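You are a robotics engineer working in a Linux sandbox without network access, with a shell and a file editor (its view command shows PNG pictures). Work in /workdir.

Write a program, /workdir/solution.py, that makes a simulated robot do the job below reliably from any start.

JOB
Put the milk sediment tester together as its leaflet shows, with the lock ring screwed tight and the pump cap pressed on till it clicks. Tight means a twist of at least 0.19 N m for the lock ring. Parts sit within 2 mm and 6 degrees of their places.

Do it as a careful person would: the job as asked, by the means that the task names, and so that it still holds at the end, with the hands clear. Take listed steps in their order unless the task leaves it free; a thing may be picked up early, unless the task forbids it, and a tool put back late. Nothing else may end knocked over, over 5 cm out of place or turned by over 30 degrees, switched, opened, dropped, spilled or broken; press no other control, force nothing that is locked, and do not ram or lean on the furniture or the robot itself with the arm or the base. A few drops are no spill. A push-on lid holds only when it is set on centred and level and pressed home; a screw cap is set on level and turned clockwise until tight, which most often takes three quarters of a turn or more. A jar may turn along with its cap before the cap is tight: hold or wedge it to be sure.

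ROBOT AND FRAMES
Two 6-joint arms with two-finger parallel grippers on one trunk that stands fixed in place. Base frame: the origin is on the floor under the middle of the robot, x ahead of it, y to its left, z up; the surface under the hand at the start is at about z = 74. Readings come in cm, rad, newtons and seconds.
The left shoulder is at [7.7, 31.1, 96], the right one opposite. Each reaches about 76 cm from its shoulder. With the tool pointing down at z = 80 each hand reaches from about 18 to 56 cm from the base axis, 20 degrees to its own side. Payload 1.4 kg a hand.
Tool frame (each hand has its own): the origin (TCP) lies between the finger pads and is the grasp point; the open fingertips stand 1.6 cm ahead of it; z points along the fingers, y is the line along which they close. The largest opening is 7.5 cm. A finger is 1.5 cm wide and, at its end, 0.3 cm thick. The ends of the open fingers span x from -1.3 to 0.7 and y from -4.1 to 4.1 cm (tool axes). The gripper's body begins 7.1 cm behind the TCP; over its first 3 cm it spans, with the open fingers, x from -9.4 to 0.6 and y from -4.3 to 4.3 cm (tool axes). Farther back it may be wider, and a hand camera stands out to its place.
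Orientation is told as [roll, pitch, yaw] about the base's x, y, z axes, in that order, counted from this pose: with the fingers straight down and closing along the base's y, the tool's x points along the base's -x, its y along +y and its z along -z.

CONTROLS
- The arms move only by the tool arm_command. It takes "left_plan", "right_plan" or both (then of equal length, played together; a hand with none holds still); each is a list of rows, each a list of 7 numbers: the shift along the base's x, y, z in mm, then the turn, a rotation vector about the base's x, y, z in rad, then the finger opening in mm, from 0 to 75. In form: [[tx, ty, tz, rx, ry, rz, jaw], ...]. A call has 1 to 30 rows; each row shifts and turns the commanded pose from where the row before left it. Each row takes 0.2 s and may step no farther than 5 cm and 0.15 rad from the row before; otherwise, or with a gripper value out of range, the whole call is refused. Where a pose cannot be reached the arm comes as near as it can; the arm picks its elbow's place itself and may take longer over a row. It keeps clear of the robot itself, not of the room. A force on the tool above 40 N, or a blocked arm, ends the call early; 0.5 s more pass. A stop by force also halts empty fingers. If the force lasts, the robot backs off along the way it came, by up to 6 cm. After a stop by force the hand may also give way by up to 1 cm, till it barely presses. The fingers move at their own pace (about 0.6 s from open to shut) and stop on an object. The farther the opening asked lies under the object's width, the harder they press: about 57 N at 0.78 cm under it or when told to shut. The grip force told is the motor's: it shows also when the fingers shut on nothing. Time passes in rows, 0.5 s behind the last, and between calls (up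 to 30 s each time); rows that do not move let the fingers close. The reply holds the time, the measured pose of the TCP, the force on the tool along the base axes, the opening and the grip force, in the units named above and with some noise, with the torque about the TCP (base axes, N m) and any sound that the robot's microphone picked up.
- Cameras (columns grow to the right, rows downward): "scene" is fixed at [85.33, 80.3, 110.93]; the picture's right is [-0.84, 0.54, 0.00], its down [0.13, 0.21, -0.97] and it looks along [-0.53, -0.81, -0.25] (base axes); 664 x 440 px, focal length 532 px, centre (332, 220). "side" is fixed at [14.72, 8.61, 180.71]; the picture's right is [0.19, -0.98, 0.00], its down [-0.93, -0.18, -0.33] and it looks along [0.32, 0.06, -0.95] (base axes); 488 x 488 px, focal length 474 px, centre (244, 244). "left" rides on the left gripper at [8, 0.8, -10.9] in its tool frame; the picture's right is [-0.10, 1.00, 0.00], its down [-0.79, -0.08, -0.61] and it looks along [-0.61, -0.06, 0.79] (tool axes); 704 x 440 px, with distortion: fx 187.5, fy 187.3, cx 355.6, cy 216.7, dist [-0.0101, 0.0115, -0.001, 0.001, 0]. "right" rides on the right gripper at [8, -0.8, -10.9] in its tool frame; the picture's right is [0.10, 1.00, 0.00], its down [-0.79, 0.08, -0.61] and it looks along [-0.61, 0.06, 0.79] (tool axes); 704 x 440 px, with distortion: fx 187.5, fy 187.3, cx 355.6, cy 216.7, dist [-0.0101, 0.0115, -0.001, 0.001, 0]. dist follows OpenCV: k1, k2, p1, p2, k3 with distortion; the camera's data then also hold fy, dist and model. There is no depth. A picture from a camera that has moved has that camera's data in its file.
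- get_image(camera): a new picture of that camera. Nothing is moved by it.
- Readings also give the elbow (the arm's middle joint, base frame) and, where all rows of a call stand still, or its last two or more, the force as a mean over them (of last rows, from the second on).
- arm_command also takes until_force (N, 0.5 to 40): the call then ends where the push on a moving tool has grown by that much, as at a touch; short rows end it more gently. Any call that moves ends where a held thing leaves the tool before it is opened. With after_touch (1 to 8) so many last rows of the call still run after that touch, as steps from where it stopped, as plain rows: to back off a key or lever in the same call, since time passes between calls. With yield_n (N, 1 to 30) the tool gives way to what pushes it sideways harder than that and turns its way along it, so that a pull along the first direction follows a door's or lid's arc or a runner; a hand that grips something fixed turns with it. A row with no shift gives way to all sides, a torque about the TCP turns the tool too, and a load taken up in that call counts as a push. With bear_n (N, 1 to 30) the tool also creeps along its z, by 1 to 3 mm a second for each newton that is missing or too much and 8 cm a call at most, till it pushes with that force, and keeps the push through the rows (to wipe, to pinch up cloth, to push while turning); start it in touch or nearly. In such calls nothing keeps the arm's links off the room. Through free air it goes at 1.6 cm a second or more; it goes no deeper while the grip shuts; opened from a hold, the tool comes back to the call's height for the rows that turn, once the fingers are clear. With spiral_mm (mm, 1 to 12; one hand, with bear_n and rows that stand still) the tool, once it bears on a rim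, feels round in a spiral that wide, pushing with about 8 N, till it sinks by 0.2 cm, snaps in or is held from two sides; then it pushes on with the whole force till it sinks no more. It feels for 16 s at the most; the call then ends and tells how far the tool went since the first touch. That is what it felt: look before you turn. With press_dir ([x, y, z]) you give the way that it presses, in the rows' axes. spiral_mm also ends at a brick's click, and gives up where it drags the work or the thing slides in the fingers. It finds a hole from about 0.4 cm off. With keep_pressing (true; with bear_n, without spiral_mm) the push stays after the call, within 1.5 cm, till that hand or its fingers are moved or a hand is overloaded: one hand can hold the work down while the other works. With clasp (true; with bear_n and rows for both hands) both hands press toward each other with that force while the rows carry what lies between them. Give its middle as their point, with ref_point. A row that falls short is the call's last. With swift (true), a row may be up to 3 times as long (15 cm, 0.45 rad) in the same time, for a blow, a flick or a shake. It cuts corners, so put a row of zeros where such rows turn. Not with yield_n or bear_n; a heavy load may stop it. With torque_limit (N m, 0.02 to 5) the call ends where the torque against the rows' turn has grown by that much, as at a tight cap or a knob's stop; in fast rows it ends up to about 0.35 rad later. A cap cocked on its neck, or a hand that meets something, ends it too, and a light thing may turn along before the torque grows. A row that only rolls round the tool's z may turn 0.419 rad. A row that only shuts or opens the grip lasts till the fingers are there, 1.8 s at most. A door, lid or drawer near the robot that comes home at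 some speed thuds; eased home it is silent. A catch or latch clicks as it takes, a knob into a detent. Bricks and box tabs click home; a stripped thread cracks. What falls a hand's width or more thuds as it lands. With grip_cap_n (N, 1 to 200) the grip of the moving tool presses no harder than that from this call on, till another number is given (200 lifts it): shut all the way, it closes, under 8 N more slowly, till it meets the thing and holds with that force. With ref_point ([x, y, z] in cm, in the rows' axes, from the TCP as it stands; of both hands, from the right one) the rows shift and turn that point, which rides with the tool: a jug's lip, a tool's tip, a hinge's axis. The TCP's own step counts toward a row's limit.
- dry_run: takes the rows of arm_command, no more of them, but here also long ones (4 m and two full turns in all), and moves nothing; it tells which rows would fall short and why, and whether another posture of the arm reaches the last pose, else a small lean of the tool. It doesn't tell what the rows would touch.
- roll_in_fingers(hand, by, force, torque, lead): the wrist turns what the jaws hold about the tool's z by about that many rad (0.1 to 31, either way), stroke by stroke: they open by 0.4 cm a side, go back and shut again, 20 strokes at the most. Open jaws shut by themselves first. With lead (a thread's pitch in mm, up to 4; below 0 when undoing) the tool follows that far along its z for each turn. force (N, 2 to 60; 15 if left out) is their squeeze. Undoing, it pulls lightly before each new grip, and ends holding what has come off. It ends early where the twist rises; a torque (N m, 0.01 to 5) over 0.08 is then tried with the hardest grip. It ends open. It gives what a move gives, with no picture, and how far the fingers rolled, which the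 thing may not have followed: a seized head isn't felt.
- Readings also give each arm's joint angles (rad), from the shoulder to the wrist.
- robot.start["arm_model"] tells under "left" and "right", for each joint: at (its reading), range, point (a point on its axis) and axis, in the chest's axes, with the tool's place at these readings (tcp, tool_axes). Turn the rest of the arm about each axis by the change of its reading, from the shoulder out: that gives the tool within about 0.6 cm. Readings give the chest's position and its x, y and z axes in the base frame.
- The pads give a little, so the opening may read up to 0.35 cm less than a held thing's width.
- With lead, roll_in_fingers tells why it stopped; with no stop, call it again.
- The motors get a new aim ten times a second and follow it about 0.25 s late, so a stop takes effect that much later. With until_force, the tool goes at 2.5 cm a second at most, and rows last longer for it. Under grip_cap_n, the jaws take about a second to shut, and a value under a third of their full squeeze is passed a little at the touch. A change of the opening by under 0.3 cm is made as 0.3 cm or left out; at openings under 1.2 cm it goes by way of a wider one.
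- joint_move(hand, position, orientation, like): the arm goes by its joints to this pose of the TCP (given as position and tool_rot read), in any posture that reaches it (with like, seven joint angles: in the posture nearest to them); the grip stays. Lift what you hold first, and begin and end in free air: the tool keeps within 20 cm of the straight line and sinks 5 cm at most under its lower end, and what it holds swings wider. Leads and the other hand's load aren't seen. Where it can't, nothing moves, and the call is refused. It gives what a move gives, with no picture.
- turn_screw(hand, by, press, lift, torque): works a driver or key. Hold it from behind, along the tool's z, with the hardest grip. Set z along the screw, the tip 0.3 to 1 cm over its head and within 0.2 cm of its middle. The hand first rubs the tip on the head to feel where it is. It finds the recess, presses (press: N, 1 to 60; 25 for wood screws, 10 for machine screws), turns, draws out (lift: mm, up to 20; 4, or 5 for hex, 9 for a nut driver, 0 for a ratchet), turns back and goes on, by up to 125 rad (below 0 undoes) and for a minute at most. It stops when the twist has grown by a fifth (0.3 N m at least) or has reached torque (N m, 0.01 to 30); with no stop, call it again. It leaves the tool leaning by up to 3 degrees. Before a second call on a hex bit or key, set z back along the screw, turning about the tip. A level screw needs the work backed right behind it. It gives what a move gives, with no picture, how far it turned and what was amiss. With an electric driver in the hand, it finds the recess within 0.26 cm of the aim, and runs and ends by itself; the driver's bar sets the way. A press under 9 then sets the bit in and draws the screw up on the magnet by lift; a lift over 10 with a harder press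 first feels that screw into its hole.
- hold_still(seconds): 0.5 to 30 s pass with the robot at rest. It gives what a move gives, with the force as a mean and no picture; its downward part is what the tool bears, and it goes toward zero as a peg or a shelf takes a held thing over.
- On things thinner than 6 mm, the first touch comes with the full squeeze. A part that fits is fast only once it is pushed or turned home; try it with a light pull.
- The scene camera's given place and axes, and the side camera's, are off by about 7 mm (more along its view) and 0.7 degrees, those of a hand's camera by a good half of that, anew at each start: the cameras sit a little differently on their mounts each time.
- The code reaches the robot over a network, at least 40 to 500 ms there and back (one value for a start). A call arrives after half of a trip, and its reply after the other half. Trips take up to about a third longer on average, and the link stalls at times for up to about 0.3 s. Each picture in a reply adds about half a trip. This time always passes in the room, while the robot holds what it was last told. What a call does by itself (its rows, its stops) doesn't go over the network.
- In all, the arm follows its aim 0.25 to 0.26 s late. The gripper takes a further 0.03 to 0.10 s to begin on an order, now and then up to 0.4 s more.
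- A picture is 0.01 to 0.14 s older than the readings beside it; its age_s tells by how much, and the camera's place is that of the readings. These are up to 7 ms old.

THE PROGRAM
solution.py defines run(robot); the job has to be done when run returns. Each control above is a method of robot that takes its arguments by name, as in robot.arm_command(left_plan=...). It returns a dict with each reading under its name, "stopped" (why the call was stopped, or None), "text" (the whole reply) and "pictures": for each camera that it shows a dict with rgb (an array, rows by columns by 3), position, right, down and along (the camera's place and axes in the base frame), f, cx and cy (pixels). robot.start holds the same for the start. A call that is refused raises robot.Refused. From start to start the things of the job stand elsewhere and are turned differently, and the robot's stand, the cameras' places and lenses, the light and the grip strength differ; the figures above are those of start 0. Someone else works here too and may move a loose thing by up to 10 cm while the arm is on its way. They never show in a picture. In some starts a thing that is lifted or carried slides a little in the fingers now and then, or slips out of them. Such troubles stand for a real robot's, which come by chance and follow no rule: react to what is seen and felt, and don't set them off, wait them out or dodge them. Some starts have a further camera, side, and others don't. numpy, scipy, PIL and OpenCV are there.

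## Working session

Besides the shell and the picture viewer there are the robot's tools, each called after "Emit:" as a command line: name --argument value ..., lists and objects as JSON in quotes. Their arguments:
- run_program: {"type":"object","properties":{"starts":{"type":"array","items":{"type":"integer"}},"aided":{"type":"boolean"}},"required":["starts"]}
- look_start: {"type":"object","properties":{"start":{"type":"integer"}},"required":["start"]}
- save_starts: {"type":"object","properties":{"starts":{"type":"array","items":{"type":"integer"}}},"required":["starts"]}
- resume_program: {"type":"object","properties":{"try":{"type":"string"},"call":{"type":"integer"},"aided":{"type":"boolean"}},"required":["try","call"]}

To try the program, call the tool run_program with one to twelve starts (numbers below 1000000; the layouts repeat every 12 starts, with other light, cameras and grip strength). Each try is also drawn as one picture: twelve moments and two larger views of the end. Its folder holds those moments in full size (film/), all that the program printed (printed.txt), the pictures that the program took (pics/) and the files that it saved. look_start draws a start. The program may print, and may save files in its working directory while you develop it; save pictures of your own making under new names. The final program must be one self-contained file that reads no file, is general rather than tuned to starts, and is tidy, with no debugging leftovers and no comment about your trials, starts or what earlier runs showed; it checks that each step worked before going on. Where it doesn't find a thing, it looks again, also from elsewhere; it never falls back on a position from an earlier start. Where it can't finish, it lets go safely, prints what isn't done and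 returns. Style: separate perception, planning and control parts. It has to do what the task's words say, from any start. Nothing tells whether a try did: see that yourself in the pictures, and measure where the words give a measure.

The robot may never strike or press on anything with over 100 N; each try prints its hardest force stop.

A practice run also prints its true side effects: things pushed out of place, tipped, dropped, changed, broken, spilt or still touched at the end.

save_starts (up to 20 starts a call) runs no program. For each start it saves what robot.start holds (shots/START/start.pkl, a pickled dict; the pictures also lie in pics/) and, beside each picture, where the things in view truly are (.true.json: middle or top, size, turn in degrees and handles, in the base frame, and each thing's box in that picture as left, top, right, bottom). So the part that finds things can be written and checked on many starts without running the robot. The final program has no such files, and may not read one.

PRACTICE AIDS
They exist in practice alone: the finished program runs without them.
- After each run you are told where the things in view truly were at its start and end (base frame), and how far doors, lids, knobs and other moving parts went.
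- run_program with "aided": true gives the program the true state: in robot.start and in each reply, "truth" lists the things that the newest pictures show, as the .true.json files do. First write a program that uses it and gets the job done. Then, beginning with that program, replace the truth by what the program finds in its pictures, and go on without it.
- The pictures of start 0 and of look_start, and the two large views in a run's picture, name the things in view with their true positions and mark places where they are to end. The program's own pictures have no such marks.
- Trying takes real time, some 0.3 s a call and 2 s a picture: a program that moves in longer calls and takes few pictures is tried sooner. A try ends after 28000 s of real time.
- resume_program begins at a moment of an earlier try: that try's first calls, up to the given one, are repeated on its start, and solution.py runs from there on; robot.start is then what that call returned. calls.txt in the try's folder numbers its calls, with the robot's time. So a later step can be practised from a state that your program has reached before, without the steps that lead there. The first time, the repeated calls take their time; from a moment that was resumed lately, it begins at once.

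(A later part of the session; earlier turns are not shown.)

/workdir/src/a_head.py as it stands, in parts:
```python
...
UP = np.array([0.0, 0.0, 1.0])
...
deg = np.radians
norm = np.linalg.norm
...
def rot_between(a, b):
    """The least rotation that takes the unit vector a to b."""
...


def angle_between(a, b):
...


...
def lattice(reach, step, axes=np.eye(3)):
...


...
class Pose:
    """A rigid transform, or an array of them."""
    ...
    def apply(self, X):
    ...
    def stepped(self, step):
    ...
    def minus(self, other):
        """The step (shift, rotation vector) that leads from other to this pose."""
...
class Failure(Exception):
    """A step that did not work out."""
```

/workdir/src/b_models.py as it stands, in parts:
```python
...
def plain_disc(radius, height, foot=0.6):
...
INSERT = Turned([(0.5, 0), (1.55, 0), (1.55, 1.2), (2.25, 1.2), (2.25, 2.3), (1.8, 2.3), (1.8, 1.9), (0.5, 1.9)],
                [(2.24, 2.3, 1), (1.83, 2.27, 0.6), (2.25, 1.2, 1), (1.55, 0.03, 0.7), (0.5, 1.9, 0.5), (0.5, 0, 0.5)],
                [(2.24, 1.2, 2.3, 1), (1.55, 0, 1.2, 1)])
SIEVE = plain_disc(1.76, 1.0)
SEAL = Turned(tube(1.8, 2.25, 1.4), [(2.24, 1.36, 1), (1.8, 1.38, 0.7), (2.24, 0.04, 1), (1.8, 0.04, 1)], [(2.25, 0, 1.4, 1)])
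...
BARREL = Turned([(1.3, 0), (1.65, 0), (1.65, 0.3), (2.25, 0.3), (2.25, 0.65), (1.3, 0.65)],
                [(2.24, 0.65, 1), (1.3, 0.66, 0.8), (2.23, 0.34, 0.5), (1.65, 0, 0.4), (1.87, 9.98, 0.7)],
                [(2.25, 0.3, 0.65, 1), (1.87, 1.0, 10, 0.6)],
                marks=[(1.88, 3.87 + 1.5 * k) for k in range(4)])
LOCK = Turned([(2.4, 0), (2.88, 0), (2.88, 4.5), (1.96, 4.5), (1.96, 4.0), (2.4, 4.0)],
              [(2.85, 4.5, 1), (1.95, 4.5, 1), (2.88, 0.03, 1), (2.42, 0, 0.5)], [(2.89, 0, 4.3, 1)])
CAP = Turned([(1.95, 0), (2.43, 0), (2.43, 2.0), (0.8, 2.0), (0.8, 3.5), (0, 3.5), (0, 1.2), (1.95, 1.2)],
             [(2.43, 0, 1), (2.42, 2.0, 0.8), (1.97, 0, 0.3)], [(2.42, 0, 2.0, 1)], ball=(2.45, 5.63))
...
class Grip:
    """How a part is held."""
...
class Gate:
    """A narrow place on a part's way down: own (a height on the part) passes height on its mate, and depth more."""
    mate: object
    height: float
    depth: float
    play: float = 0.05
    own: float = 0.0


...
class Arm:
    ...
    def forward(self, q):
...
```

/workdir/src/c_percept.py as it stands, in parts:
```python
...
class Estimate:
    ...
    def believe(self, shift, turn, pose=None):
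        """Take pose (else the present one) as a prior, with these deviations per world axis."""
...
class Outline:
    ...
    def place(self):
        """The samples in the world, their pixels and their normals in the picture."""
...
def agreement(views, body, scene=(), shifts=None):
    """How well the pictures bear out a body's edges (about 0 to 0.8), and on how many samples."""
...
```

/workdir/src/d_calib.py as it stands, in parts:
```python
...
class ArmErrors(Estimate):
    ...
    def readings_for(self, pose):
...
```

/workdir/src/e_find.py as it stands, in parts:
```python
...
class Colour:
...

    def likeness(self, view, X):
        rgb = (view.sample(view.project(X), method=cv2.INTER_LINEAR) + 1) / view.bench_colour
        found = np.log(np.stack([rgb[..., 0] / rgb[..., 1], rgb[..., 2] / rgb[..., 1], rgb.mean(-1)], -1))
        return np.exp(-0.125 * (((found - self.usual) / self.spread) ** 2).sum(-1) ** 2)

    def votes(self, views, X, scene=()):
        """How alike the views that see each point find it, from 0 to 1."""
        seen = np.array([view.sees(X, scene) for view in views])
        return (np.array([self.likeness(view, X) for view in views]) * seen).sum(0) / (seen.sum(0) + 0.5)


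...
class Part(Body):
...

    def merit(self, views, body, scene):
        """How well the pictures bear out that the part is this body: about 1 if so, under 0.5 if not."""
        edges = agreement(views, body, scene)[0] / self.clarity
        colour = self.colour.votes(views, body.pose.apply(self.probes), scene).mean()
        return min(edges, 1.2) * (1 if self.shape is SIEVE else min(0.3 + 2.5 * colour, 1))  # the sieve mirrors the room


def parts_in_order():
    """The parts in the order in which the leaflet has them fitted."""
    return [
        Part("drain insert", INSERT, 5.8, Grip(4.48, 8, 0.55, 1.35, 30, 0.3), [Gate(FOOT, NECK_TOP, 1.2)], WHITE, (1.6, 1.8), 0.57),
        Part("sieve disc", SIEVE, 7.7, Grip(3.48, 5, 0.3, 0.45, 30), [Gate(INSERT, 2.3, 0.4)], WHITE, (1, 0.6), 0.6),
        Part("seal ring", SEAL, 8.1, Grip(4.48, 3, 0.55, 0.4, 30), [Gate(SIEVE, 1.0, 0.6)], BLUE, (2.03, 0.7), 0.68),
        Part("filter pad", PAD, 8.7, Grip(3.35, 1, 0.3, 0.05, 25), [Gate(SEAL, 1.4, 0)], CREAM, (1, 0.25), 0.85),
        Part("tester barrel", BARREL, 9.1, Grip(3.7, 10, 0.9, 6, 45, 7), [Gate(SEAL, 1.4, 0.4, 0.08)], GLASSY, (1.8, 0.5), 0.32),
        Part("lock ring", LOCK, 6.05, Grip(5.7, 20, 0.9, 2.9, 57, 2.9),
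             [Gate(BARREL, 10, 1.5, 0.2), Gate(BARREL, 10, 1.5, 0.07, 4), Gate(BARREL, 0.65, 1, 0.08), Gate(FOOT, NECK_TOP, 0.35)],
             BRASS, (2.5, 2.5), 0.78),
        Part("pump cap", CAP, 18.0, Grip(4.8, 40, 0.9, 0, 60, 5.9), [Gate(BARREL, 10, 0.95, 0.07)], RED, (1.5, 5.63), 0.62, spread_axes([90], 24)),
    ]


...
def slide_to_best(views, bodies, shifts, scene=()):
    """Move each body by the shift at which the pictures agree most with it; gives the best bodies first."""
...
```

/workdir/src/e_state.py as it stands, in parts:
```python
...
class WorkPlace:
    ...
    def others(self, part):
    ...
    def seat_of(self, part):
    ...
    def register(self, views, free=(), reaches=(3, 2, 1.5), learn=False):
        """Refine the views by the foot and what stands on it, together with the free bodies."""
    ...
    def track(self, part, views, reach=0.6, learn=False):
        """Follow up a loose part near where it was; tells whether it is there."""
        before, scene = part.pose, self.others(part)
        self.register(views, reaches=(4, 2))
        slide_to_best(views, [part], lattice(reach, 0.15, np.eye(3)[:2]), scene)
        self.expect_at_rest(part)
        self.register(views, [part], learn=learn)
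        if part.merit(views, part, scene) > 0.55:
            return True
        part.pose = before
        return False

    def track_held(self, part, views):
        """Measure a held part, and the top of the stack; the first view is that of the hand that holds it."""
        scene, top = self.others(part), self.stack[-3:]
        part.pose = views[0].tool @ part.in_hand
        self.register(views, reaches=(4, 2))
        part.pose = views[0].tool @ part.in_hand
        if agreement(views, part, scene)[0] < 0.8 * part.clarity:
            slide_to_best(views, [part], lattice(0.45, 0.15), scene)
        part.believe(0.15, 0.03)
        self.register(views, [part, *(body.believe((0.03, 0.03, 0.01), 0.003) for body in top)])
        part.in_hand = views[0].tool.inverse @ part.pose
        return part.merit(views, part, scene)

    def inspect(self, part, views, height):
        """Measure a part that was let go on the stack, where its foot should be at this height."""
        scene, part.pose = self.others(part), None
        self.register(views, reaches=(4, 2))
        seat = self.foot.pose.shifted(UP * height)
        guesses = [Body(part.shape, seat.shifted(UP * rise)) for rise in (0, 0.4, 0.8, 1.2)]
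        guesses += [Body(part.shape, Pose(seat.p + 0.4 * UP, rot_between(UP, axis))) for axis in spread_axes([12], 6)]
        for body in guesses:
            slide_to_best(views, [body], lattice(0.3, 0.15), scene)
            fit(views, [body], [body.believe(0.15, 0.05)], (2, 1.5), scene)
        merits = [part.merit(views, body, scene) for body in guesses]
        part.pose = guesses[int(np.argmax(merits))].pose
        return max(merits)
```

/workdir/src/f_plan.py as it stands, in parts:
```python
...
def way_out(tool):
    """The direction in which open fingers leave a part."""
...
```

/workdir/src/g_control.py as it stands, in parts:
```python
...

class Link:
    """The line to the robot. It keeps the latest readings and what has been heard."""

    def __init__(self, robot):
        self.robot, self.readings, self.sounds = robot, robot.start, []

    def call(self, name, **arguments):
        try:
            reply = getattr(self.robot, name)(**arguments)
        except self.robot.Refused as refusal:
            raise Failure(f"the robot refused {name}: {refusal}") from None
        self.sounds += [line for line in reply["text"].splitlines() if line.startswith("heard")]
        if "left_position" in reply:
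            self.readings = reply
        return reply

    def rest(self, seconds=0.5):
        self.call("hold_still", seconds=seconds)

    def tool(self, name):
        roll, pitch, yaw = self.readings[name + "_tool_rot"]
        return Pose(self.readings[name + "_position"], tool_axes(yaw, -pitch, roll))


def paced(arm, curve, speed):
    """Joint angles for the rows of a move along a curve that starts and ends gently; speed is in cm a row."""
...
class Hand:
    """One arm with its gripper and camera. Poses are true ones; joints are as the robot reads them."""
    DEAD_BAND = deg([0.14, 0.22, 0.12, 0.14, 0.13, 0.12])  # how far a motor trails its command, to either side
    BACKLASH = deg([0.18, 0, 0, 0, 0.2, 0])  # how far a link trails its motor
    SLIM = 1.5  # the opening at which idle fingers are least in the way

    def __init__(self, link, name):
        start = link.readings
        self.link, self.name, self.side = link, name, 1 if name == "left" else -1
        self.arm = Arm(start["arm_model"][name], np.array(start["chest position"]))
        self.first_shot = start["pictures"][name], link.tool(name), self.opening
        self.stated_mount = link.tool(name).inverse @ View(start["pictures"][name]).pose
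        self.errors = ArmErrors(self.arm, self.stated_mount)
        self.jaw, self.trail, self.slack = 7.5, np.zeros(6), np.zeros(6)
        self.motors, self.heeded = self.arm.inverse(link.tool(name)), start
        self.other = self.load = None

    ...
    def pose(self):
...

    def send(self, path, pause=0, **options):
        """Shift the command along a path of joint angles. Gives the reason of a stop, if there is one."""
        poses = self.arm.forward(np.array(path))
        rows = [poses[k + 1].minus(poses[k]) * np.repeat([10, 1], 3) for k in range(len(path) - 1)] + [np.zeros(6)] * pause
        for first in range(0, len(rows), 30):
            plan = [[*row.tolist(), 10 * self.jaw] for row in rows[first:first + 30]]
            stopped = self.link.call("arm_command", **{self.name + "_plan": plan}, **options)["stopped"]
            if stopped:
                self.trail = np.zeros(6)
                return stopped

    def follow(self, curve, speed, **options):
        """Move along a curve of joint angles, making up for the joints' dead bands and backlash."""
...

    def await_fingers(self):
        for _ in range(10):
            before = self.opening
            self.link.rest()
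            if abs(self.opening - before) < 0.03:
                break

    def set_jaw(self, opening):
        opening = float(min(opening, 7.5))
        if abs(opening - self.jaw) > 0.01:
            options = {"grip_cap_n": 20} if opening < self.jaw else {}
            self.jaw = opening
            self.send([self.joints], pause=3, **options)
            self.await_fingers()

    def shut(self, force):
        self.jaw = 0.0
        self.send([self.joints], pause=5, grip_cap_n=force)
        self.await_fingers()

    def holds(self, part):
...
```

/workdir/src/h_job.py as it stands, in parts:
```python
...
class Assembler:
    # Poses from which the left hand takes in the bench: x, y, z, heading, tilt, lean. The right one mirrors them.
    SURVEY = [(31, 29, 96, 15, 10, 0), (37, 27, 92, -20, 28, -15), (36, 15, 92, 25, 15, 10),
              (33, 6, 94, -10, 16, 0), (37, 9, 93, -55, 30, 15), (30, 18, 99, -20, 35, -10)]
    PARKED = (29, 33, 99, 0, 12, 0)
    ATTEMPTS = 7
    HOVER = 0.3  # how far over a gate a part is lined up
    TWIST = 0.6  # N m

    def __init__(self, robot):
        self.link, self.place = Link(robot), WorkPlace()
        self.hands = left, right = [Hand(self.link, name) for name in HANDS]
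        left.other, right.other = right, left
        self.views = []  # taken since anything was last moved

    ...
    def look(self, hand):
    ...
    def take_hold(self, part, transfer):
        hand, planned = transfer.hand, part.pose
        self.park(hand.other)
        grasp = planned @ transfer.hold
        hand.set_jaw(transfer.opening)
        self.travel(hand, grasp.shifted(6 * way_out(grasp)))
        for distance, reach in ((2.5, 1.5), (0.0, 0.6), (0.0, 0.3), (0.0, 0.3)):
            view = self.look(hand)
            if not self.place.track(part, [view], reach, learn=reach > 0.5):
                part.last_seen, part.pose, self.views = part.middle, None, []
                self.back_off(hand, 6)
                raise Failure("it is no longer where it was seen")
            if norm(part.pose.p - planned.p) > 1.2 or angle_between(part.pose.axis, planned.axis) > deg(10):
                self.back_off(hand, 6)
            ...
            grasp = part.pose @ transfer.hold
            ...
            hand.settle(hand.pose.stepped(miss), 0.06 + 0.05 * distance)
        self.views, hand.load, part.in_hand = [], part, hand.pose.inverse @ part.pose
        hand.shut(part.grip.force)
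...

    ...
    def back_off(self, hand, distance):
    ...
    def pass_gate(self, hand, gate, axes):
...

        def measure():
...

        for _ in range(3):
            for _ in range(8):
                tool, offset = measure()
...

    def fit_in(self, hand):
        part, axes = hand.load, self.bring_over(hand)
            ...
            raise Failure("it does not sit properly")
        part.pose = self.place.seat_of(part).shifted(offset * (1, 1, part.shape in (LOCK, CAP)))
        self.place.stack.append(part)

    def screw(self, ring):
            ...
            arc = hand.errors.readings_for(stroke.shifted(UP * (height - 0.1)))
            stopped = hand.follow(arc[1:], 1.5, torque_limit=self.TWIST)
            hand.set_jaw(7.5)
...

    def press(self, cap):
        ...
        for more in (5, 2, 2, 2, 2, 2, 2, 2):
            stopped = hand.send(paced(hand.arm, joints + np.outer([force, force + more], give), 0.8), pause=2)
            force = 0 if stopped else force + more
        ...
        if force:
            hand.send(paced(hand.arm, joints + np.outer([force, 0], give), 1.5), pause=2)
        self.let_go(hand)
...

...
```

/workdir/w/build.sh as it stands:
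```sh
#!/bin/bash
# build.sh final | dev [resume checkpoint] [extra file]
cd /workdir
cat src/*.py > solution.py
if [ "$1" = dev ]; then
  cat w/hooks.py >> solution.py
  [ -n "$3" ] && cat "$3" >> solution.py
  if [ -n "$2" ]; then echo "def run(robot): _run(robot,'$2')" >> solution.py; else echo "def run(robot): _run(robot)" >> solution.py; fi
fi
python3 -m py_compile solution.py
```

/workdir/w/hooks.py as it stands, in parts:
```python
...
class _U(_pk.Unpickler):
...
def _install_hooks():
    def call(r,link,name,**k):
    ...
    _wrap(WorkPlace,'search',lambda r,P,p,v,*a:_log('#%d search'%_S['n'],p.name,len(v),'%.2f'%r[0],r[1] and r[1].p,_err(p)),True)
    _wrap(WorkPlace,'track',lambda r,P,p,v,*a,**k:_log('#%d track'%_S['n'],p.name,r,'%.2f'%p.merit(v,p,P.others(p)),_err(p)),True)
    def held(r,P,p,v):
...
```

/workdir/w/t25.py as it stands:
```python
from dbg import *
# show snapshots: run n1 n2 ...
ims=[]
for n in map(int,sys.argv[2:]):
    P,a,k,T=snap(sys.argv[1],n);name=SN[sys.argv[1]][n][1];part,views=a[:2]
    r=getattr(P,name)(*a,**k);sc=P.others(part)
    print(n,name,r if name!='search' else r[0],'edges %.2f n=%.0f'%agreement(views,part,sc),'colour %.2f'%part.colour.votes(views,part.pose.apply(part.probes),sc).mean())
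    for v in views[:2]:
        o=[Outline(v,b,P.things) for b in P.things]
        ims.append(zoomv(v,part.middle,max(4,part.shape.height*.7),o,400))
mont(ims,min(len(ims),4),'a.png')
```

View /workdir/w/a.png

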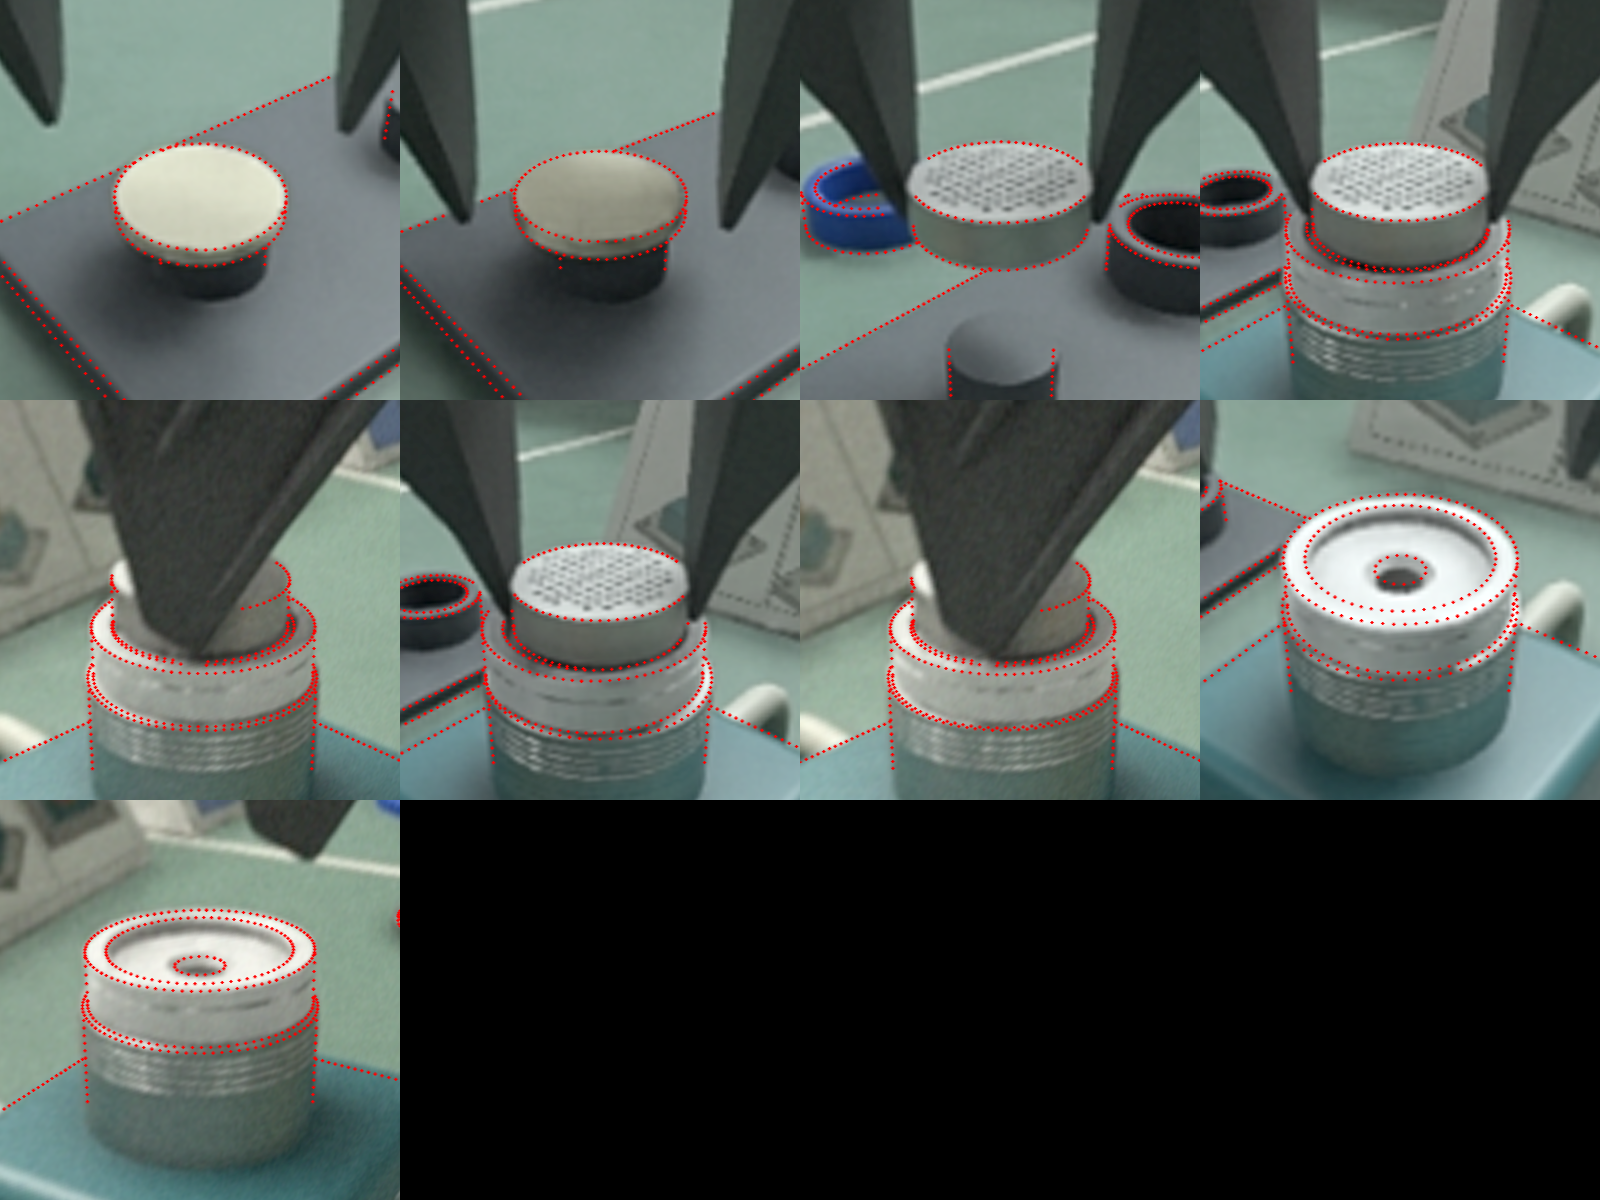

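```bash
cd /workdir; python3 - <<'E'
s=open('src/g_control.py').read()
a=s.index('    def send(self, path');b=s.index('    def await_fingers')
s=s[:a]+'''    def command(self, steps, **options):
        """Shift and turn the commanded pose by these steps. Gives the reason of a stop, if there is one."""
        rows = [[*(10 * step[:3]).tolist(), *step[3:].tolist(), 10 * self.jaw] for step in np.array(steps)]
        for first in range(0, len(rows), 30):
            stopped = self.link.call("arm_command", **{self.name + "_plan": rows[first:first + 30]}, **options)["stopped"]
            if stopped:
                return stopped

    def steps(self, curve, speed):
        poses = self.arm.forward(paced(self.arm, curve, speed))
        return [poses[k + 1].minus(poses[k]) for k in range(len(poses.p) - 1)]

    def run_free(self, steps):
        """Make a move on which nothing should stop the hand, and in which it should keep what it holds."""
        stopped = self.command([*steps, STILL, STILL])
        if self.load is not None and not self.holds(self.load):
            raise Failure("it slipped out of the fingers")
        if stopped:
            raise Failure(f"the {self.name} arm was stopped: {stopped}")

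    def move(self, curve, speed=3.0):
        self.run_free(self.steps(np.vstack([self.joints, curve]), speed))

    def glide(self, goal, speed=1.0):
        """Move the tool to a pose in a straight line."""
        start = self.pose
        step = goal.minus(start)
        shares = np.linspace(0, 1, 2 + int(norm(step[:3]) / 2))[1:]
        self.move([self.errors.readings_for(start.stepped(share * step)) for share in shares], speed)

    def settle(self, goal, tolerance):
        """Correct the command, against the joints' friction and sag, until the readings show the tool at the goal."""
        for _ in range(7):
            miss = goal.minus(self.pose)
            askew = norm(miss[3:]) > 0.014
            if norm(miss[:3]) > 0.8 or norm(miss[3:]) > 0.05:
                self.glide(goal)
            elif askew or (np.abs(miss[:3]) > tolerance).any():
                self.run_free([miss * np.repeat([0.85, askew], 3)])
            else:
                break

    def sink(self, goal, preload=0.8):
        """Step down to a point, keeping over it. Gives how far the command is left under the tool."""
        top, lag = self.pose.p[2], 0.0
        while lag < preload and self.pose.p[2] > goal[2] + 0.03:
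            here = self.pose.p
            step = min(0.15 + 0.3 * max(top - here[2], 0), 0.6, here[2] - goal[2] + 0.08)
            self.run_free([np.r_[0.7 * (goal - here)[:2], -step, 0, 0, 0]])
            lag += step - (here[2] - self.pose.p[2])
        return lag

    def ease(self, lag):
        if lag > 0.25:
            self.run_free([np.r_[UP * (lag - 0.25), 0, 0, 0]])

'''+s[b:]
s=s.replace('self.send([self.joints], pause=3, **options)','self.command([STILL] * 3, **options)').replace('self.send([self.joints], pause=5, grip_cap_n=force)','self.command([STILL] * 5, grip_cap_n=force)')
s=s.replace('''    DEAD_BAND = deg([0.14, 0.22, 0.12, 0.14, 0.13, 0.12])  # how far a motor trails its command, to either side
''','').replace('self.jaw, self.trail, self.slack = 7.5, np.zeros(6), np.zeros(6)','self.jaw, self.slack = 7.5, np.zeros(6)')
s=s.replace('class Link:','STILL = np.zeros(6)\n\n\nclass Link:')
open('src/g_control.py','w').write(s)

s=open('src/h_job.py').read()
a=s.index('        for distance, reach in ((2.5');b=s.index('        self.views, hand.load, part.in_hand')
s=s[:a]+'''        for distance, reach in ((2.5, 1.5), (0.0, 0.6), (0.0, 0.3), (0.0, 0.3), (0.0, 0.3)):
            view = self.look(hand)
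            if not self.place.track(part, [view], reach, learn=reach > 0.5):
                part.last_seen, part.pose, self.views = part.middle, None, []
                self.back_off(hand, 6)
                raise Failure("it is no longer where it was seen")
            if norm(part.pose.p - planned.p) > 1.2 or angle_between(part.pose.axis, planned.axis) > deg(10):
                self.back_off(hand, 6)
                raise Failure("it lies otherwise than it seemed")
            grasp = part.pose @ transfer.hold
            miss = grasp.shifted(distance * way_out(grasp)).minus(view.tool)
            if norm(miss[:2]) < 0.15 and abs(miss[2]) < 0.07:
                break
            hand.settle(hand.pose.stepped(miss), np.array([0.08, 0.08, 0.05]) + 0.1 * distance)
'''+s[b:]
a=s.index('        for _ in range(3):\n            for _ in range(8):');b=s.index('    def fit_in')
s=s[:a]+'''        for _ in range(5):
            for _ in range(6):
                tool, offset = measure()
                if angle_between(axes @ part.in_hand.axis, UP) > deg(1.2):
                    axes = rot_between(axes @ part.in_hand.axis, UP) @ axes
                if norm(offset[:2]) < gate.play and offset[2] < self.HOVER + 0.2 and angle_between(part.pose.axis, UP) < deg(2):
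                    break
                goal = Pose(mate.pose.apply(UP * gate.height) + UP * self.HOVER - axes @ part.in_hand.apply(UP * gate.own), axes)
                hand.settle(hand.pose.stepped(goal.minus(tool)), (0.5 * gate.play, 0.5 * gate.play, 0.1))
            else:
                continue
            if not gate.depth:
                return axes
            lag = hand.sink(hand.pose.p - offset - UP * gate.depth)
            entered = measure()[1][2] < -0.4 * gate.depth
            hand.ease(lag if entered else lag + 0.7)
            if entered:
                return axes
        raise Failure("it does not go in")

'''+s[b:]
s=s.replace('HOVER = 0.3 ','HOVER = 0.25 ')
s=s.replace('stopped = hand.follow(arc[1:], 1.5, torque_limit=self.TWIST)','stopped = hand.command(hand.steps(arc, 1.5), torque_limit=self.TWIST)')
s=s.replace('hand.send(paced(hand.arm, joints + np.outer([force, force + more], give), 0.8), pause=2)','hand.command(hand.steps(joints + np.outer([force, force + more], give), 0.8) + [STILL] * 2)')
s=s.replace('hand.send(paced(hand.arm, joints + np.outer([force, 0], give), 1.5), pause=2)','hand.command(hand.steps(joints + np.outer([force, 0], give), 1.5) + [STILL] * 2)')
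open('src/h_job.py','w').write(s)

s=open('src/e_state.py').read()
s=s.replace('''        if part.merit(views, part, scene) > 0.55:
            return True''','''        if part.merit(views, part, scene, shaded=True) > 0.55:
            return True''')
a=s.index('    def track_held');b=s.index('    def inspect')
s=s[:a]+'''    def track_held(self, part, views):
        """Measure a held part and the top of the stack; the first view is that of the hand that holds it."""
        scene = self.others(part)
        part.pose = views[0].tool @ part.in_hand
        self.register(views, reaches=(4, 2))
        part.pose = views[0].tool @ part.in_hand
        shifted = agreement(views, part, scene)[0] < 0.7 * part.clarity
        if shifted:
            slide_to_best(views, [part], lattice(0.45, 0.15), scene)
        if shifted or len(views) > 1:
            self.register(views, [part.believe(0.15, 0.03), *self.stack[-2:]])
            part.in_hand = views[0].tool.inverse @ part.pose
        return part.merit(views, part, scene, shaded=True)

    def add_to_stack(self, part):
        """Take it that a part sits level on the stack, about where it was measured."""
        offset = (part.pose.p - self.seat_of(part).p) * (1, 1, part.shape in (LOCK, CAP))
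        part.pose = self.seat_of(part).shifted(offset)
        self.stack.append(part.believe((0.03, 0.03, 0.01), 0.008 if part.shape is BARREL else 0.002))

'''+s[b:]
s=s.replace('merits = [part.merit(views, body, scene) for body in guesses]','merits = [part.merit(views, body, scene, shaded=True) for body in guesses]')
open('src/e_state.py','w').write(s)
s=open('src/h_job.py').read()
s=s.replace('''        part.pose = self.place.seat_of(part).shifted(offset * (1, 1, part.shape in (LOCK, CAP)))
        self.place.stack.append(part)
''','''        self.place.add_to_stack(part)
''')
open('src/h_job.py','w').write(s)

s=open('src/e_find.py').read()
s=s.replace('''    def likeness(self, view, X):
        rgb''','''    def likeness(self, view, X, shaded=False):
        rgb''')
s=s.replace('''        return np.exp(-0.125 * (((found - self.usual) / self.spread) ** 2).sum(-1) ** 2)

    def votes(self, views, X, scene=()):''','''        miss = (found - self.usual) / self.spread
        if shaded:
            miss = 0.6 * np.dstack([miss[..., 0], miss[..., 1], miss[..., 2].clip(min=0)])[0]
        return np.exp(-0.125 * (miss ** 2).sum(-1) ** 2)

    def votes(self, views, X, scene=(), shaded=False):''')
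s=s.replace('self.likeness(view, X) for view in views]) * seen).sum(0) / (seen.sum(0) + 0.5)','self.likeness(view, X, shaded) for view in views]) * seen).sum(0) / (seen.sum(0) + 0.5)')
s=s.replace('def merit(self, views, body, scene):','def merit(self, views, body, scene, shaded=False):').replace('body.pose.apply(self.probes), scene).mean()','body.pose.apply(self.probes), scene, shaded).mean()')
s=s.replace('Grip(3.48, 5, 0.3, 0.45, 30), [Gate(INSERT, 2.3, 0.4)]','Grip(3.46, 5, 0.3, 0.5, 30), [Gate(INSERT, 2.3, 0.4)]')
open('src/e_find.py','w').write(s)
s=open('src/b_models.py').read()
s=s.replace('    play: float = 0.05','    play: float = 0.07').replace('SIEVE = plain_disc(1.76, 1.0)','SIEVE = plain_disc(1.73, 1.0)')
open('src/b_models.py','w').write(s)
s=open('src/e_find.py').read()
s=s.replace('0.4, 0.08)]','0.4, 0.1)]').replace('1.5, 0.07, 4)','1.5, 0.08, 4)').replace('0.65, 1, 0.08)','0.65, 1, 0.1)').replace('0.95, 0.07)','0.95, 0.08)')
open('src/e_find.py','w').write(s)
E
sed -i "s/'%.2f'%p.merit(v,p,P.others(p)),/'%.2f'%p.merit(v,p,P.others(p),True),/" w/hooks.py
cd w; export OMP_NUM_THREADS=1; python3 t25.py 022_start5 95 96 26 ; ./build.sh dev
```

```text
95 track True edges 0.79 n=57 colour 0.63
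96 track True edges 0.58 n=63 colour 0.00
26 track_held 1.2 edges 0.73 n=49 colour 0.39
```

Emit:
run_program --starts '[5,3]' --aided true

```text
start 5: the program ran to its end; ended at 1109 s after 817 calls; force stops 0; side effects: none; picture: runs/026_start5/film.png
truly, at the start (base frame, cm): drain insert middle [61.4, -13.3, 75.1], turned 22.0 degrees; sieve disc middle [50.4, 4.3, 76.7], turned -92.0 degrees; seal ring middle [53.7, 13.7, 74.7], turned 133.0 degrees; filter pad middle [42.8, 4.2, 76.4], turned -89.0 degrees; tester barrel middle [54.9, -35.5, 79.0], turned -140.0 degrees; lock ring middle [39.8, -15.3, 76.2], turned 7.0 degrees; pump cap middle [44.7, -28.2, 76.4], turned 99.0 degrees; test sample middle [39.0, 41.0, 78.0], turned -90.0 degrees; test sample middle [39.0, 33.5, 78.0], turned -90.0 degrees; test sample middle [39.0, 48.5, 78.0], turned -90.0 degrees; test sample middle [46.5, 41.0, 78.0], turned -90.0 degrees; test sample middle [46.5, 33.5, 78.0], turned -90.0 degrees; test sample middle [46.5, 48.5, 78.0], turned -90.0 degrees; test sample middle [54.0, 33.5, 78.0], turned -90.0 degrees; test sample middle [54.0, 48.5, 78.0], turned -90.0 degrees; clamp knob middle [46.0, -52.5, 75.1], turned -90.0 degrees
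truly, at the end (base frame, cm): drain insert middle [51.9, -10.0, 80.9], turned 58.0 degrees; sieve disc middle [51.9, -10.0, 82.2], turned -100.0 degrees; seal ring middle [51.9, -10.1, 82.8], turned 96.0 degrees; filter pad middle [51.9, -10.1, 82.9], turned -104.0 degrees; tester barrel middle [51.9, -10.1, 88.1], turned 171.0 degrees; lock ring middle [39.8, -15.3, 76.2], turned 7.0 degrees; pump cap middle [44.7, -28.2, 76.4], turned 99.0 degrees; test sample middle [39.0, 33.5, 78.0], turned -90.0 degrees; test sample middle [39.0, 41.0, 78.0], turned -90.0 degrees; test sample middle [46.5, 33.5, 78.0], turned -90.0 degrees; test sample middle [39.0, 48.5, 78.0], turned -90.0 degrees; test sample middle [46.5, 41.0, 78.0], turned -90.0 degrees; test sample middle [46.5, 48.5, 78.0], turned -90.0 degrees; test sample middle [54.0, 33.5, 78.0], turned -90.0 degrees; clamp knob middle [46.0, -52.5, 75.1], turned -90.0 degrees; test sample middle [54.0, 48.5, 78.0], turned -90.0 degrees
rrel True 1.20  est-true [ 1.3 -0.5  1. ] tilt 0/0
[685 939s] #100 track tester barrel True 1.00  est-true [ 1.4 -0.4  0.9] tilt 0/0
[694 951s] #101 track tester barrel True 1.01  est-true [ 1.2 -0.5  1.1] tilt 0/0
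[703 962s] #102 track tester barrel True 0.93  est-true [ 1.  -0.9  1.1] tilt 0/0
[710 970s] #103 track tester barrel True 1.05  est-true [ 1.1 -0.5  1.3] tilt 0/0
[712 974s] shut left 3.75
[714 976s] #104 held tester 1.17 off [-1.3  0.3 24.6] tilt 1.1/1  est-true [ 2.  -1.4  2.1] tilt 1/1 in hand [4.79 0.   5.87]
[721 984s] #105 held tester 1.01 off [-2.4 -3.1 31.3] tilt 0.2/0 true off [-4.  -3.  30.5] in hand [4.92 0.03 5.82]
[727 991s] #106 held tester 0.98 off [0.5 0.8 6.5] tilt 0.7/0 true off [-1.   1.   5.5] in hand [4.94 0.07 5.81]
[736 1001s] #107 held tester 1.01 off [-1.  -0.8  6.2] tilt 0.6/0 true off [-3.  -1.   5.5] in hand [4.92 0.07 5.83]
[745 1011s] #108 held tester 1.00 off [-2.   0.6  7. ] tilt 0.8/1 true off [-4.   0.   6.5] in hand [4.92 0.08 5.83]
[753 1020s] #109 held tester 0.99 off [-0.   0.3  5.9] tilt 0.7/0 true off [-2.   0.   5.5] in hand [4.92 0.08 5.83]
[762 1030s] #110 held tester 1.01 off [ 2.1 -1.7  2.1] tilt 1.3/1 true off [-1.  -1.   1.5] in hand [4.95 0.08 5.79]
[769 1038s] #111 held tester 1.18 off [ 0.3 -1.4  2.3] tilt 0.5/0 true off [-1.  -1.   0.5] in hand [4.95 0.08 5.79]
tester barrel: it does not sit properly
[769 1038s] PLAN tester barrel left hd -40 tilt 45 stage None
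[775 1050s] #112 track tester barrel True 1.20  est-true [ 2.3 -0.5  1.2] tilt 0/0
[779 1055s] #113 track tester barrel True 1.05  est-true [ 2.5 -0.7  1.1] tilt 0/0
[782 1059s] #114 track tester barrel True 1.11  est-true [ 2.5 -0.8  1.2] tilt 0/0
[784 1063s] shut left 3.68
[786 1066s] #115 held tester 1.11 off [-0.5 -0.6 20.7] tilt 1.0/1  est-true [ 2.7 -0.2  0.2] tilt 1/1 in hand [4.77 0.   5.87]
[793 1073s] #116 held tester 1.00 off [-2.8  0.7 32.1] tilt 0.9/1 true off [-5.   0.  31.5] in hand [4.79 0.04 5.68]
[800 1082s] #117 held tester 0.98 off [ 0.8 -0.3  6.4] tilt 0.6/0 true off [-2.  -1.   5.5] in hand [4.78 0.07 5.68]
[808 1091s] #118 held tester 0.99 off [ 1.9 -1.3  2. ] tilt 1.1/1 true off [-1.  -2.   1.5] in hand [4.95 0.07 5.48]
[815 1099s] #119 held tester 1.12 off [ 0.4 -0.   1.5] tilt 0.5/0 true off [-1.  -1.   0.5] in hand [4.95 0.07 5.48]
tester barrel: it does not sit properly
Not finished: the tester barrel could not be fitted. Not fitted: tester barrel, lock ring, pump cap
[817 1109s] END real 488s cpu 92s stack 4

start 3: the program ran to its end; ended at 2336 s after 1233 calls; force stops 0; side effects: none; picture: runs/026_start3/film.png
truly, at the start (base frame, cm): drain insert middle [52.8, -18.9, 75.1], turned -74.0 degrees; sieve disc middle [54.4, 8.6, 76.7], turned -86.0 degrees; seal ring middle [55.0, 19.7, 74.7], turned -30.0 degrees; filter pad middle [49.1, 9.1, 76.4], turned -86.0 degrees; tester barrel middle [43.0, -13.4, 79.0], turned -11.0 degrees; lock ring middle [42.9, -33.4, 76.2], turned 9.0 degrees; pump cap middle [62.0, -24.2, 76.4], turned -130.0 degrees; test sample middle [44.0, 46.0, 78.0], turned -90.0 degrees; test sample middle [44.0, 38.5, 78.0], turned -90.0 degrees; test sample middle [44.0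, 53.5, 78.0], turned -90.0 degrees; rubber stopper middle [42.8, -55.5, 75.9], turned -90.0 degrees; test sample middle [51.5, 46.0, 78.0], turned -90.0 degrees; test sample middle [51.5, 38.5, 78.0], turned -90.0 degrees; rubber stopper middle [42.8, -61.5, 75.9], turned -90.0 degrees; test sample middle [51.5, 53.5, 78.0], turned -90.0 degrees; rubber stopper middle [48.0, -55.5, 75.9], turned -90.0 degrees
truly, at the end (base frame, cm): drain insert middle [57.0, -5.0, 80.9], turned -30.0 degrees; sieve disc middle [56.9, -5.0, 82.2], turned -90.0 degrees; seal ring middle [56.9, -5.0, 82.8], turned -75.0 degrees; filter pad middle [56.8, -5.0, 82.9], turned -79.0 degrees; tester barrel middle [43.0, -13.4, 79.0], turned -11.0 degrees; lock ring middle [42.9, -33.4, 76.2], turned 9.0 degrees; pump cap middle [62.0, -24.2, 76.4], turned -130.0 degrees; test sample middle [44.0, 38.5, 78.0], turned -90.0 degrees; test sample middle [44.0, 46.0, 78.0], turned -90.0 degrees; test sample middle [51.5, 38.5, 78.0], turned -90.0 degrees; test sample middle [44.0, 53.5, 78.0], turned -90.0 degrees; test sample middle [51.5, 46.0, 78.0], turned -90.0 degrees; rubber stopper middle [42.8, -55.5, 75.9], turned -90.0 degrees; clamp knob middle [51.0, -47.5, 75.1], turned -90.0 degrees; test sample middle [59.0, 38.5, 78.0], turned -90.0 degrees; test sample middle [51.5, 53.5, 78.0], turned -90.0 degrees
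 #135 search filter pad 20 0.18 [49.14 27.99 75.25] 
[998 1463s] #136 search filter pad 22 0.37 [38.33 27.26 74.38] 
[1006 1488s] #137 search filter pad 24 0.06 [67.94 26.8  74.97] 
[1014 1517s] #138 search filter pad 26 0.05 [61.37 25.93 73.7 ] 
[1022 1542s] #139 search filter pad 28 0.19 [52.98 27.97 75.25] 
[1030 1572s] #140 search filter pad 30 0.19 [52.98 27.97 75.25] 
[1038 1600s] #141 search filter pad 32 0.18 [55.41 27.96 75.26] 
[1046 1630s] #142 search filter pad 34 0.06 [52.11 29.05 74.94] 
[1054 1657s] #143 search filter pad 36 0.18 [55.41 27.96 75.26] 
filter pad: it was not found
[1054 1657s] #144 search filter pad 36 0.18 [55.41 27.96 75.26] 
[1063 1693s] #145 search filter pad 38 0.20 [38.8  26.96 74.68] 
[1071 1723s] #146 search filter pad 40 0.20 [38.8  26.96 74.68] 
[1079 1749s] #147 search filter pad 42 0.30 [55.5  27.96 75.26] 
[1087 1780s] #148 search filter pad 44 0.30 [55.5  27.96 75.26] 
[1095 1809s] #149 search filter pad 46 0.30 [55.5  27.96 75.26] 
[1103 1839s] #150 search filter pad 48 0.18 [45.68 28.   75.2 ] 
[1111 1866s] #151 search filter pad 50 0.30 [55.5  27.96 75.26] 
filter pad: it was not found
[1111 1866s] #152 search filter pad 50 0.30 [55.5  27.96 75.26] 
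[1119 1900s] #153 search filter pad 52 0.18 [45.22 27.98 75.26] 
[1127 1929s] #154 search filter pad 54 0.18 [45.22 27.98 75.26] 
[1135 1957s] #155 search filter pad 56 0.52 [55.27 28.05 75.21] 
[1143 1987s] #156 search filter pad 58 0.43 [54.29 27.81 75.67] 
[1151 2018s] #157 search filter pad 60 0.43 [54.29 27.81 75.67] 
[1159 2047s] #158 search filter pad 62 0.26 [ 51.81 -38.21  75.37] 
[1167 2077s] #159 search filter pad 64 0.26 [ 51.81 -38.21  75.37] 
[1175 2105s] #160 search filter pad 66 0.26 [ 51.81 -38.21  75.37] 
filter pad: it was not found
[1175 2105s] #161 search filter pad 66 0.26 [ 51.81 -38.21  75.37] 
[1183 2142s] #162 search filter pad 68 0.26 [ 51.81 -38.21  75.37] 
[1191 2173s] #163 search filter pad 70 0.33 [ 52.82 -38.16  75.45] 
[1199 2200s] #164 search filter pad 72 0.33 [ 52.82 -38.16  75.45] 
[1207 2231s] #165 search filter pad 74 0.33 [ 52.82 -38.16  75.45] 
[1215 2262s] #166 search filter pad 76 0.33 [ 52.82 -38.16  75.45] 
[1224 2293s] #167 search filter pad 78 0.33 [ 52.82 -38.16  75.45] 
[1232 2322s] #168 search filter pad 80 0.33 [ 52.82 -38.16  75.45] 
filter pad: it was not found
Not finished: the filter pad could not be fitted. Not fitted: filter pad, tester barrel, lock ring, pump cap
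[1233 2336s] END real 1145s cpu 346s stack 3
```

```bash
cd /workdir; ls; wc -l src/*; cat w/build.sh; ls runs | tail -20
```

```text
__pycache__
pics
runs
shots
solution.py
src
start0
w
  144 src/a_head.py
  353 src/b_models.py
  225 src/c_percept.py
  178 src/d_calib.py
  190 src/e_find.py
  128 src/e_state.py
  293 src/f_plan.py
  177 src/g_control.py
  330 src/h_job.py
 2018 total
#!/bin/bash
# build.sh final | dev [resume checkpoint] [extra file]
cd /workdir
cat src/*.py > solution.py
if [ "$1" = dev ]; then
  cat w/hooks.py >> solution.py
  [ -n "$3" ] && cat "$3" >> solution.py
  if [ -n "$2" ]; then echo "def run(robot): _run(robot,'$2')" >> solution.py; else echo "def run(robot): _run(robot)" >> solution.py; fi
fi
python3 -m py_compile solution.py
020_start1
020_start10
020_start11
020_start2
020_start3
020_start4
020_start5
020_start6
020_start7
020_start8
020_start9
021_start1
021_start6
021_start9
022_start5
023_start5
024_start5
025_start5
026_start3
026_start5
```

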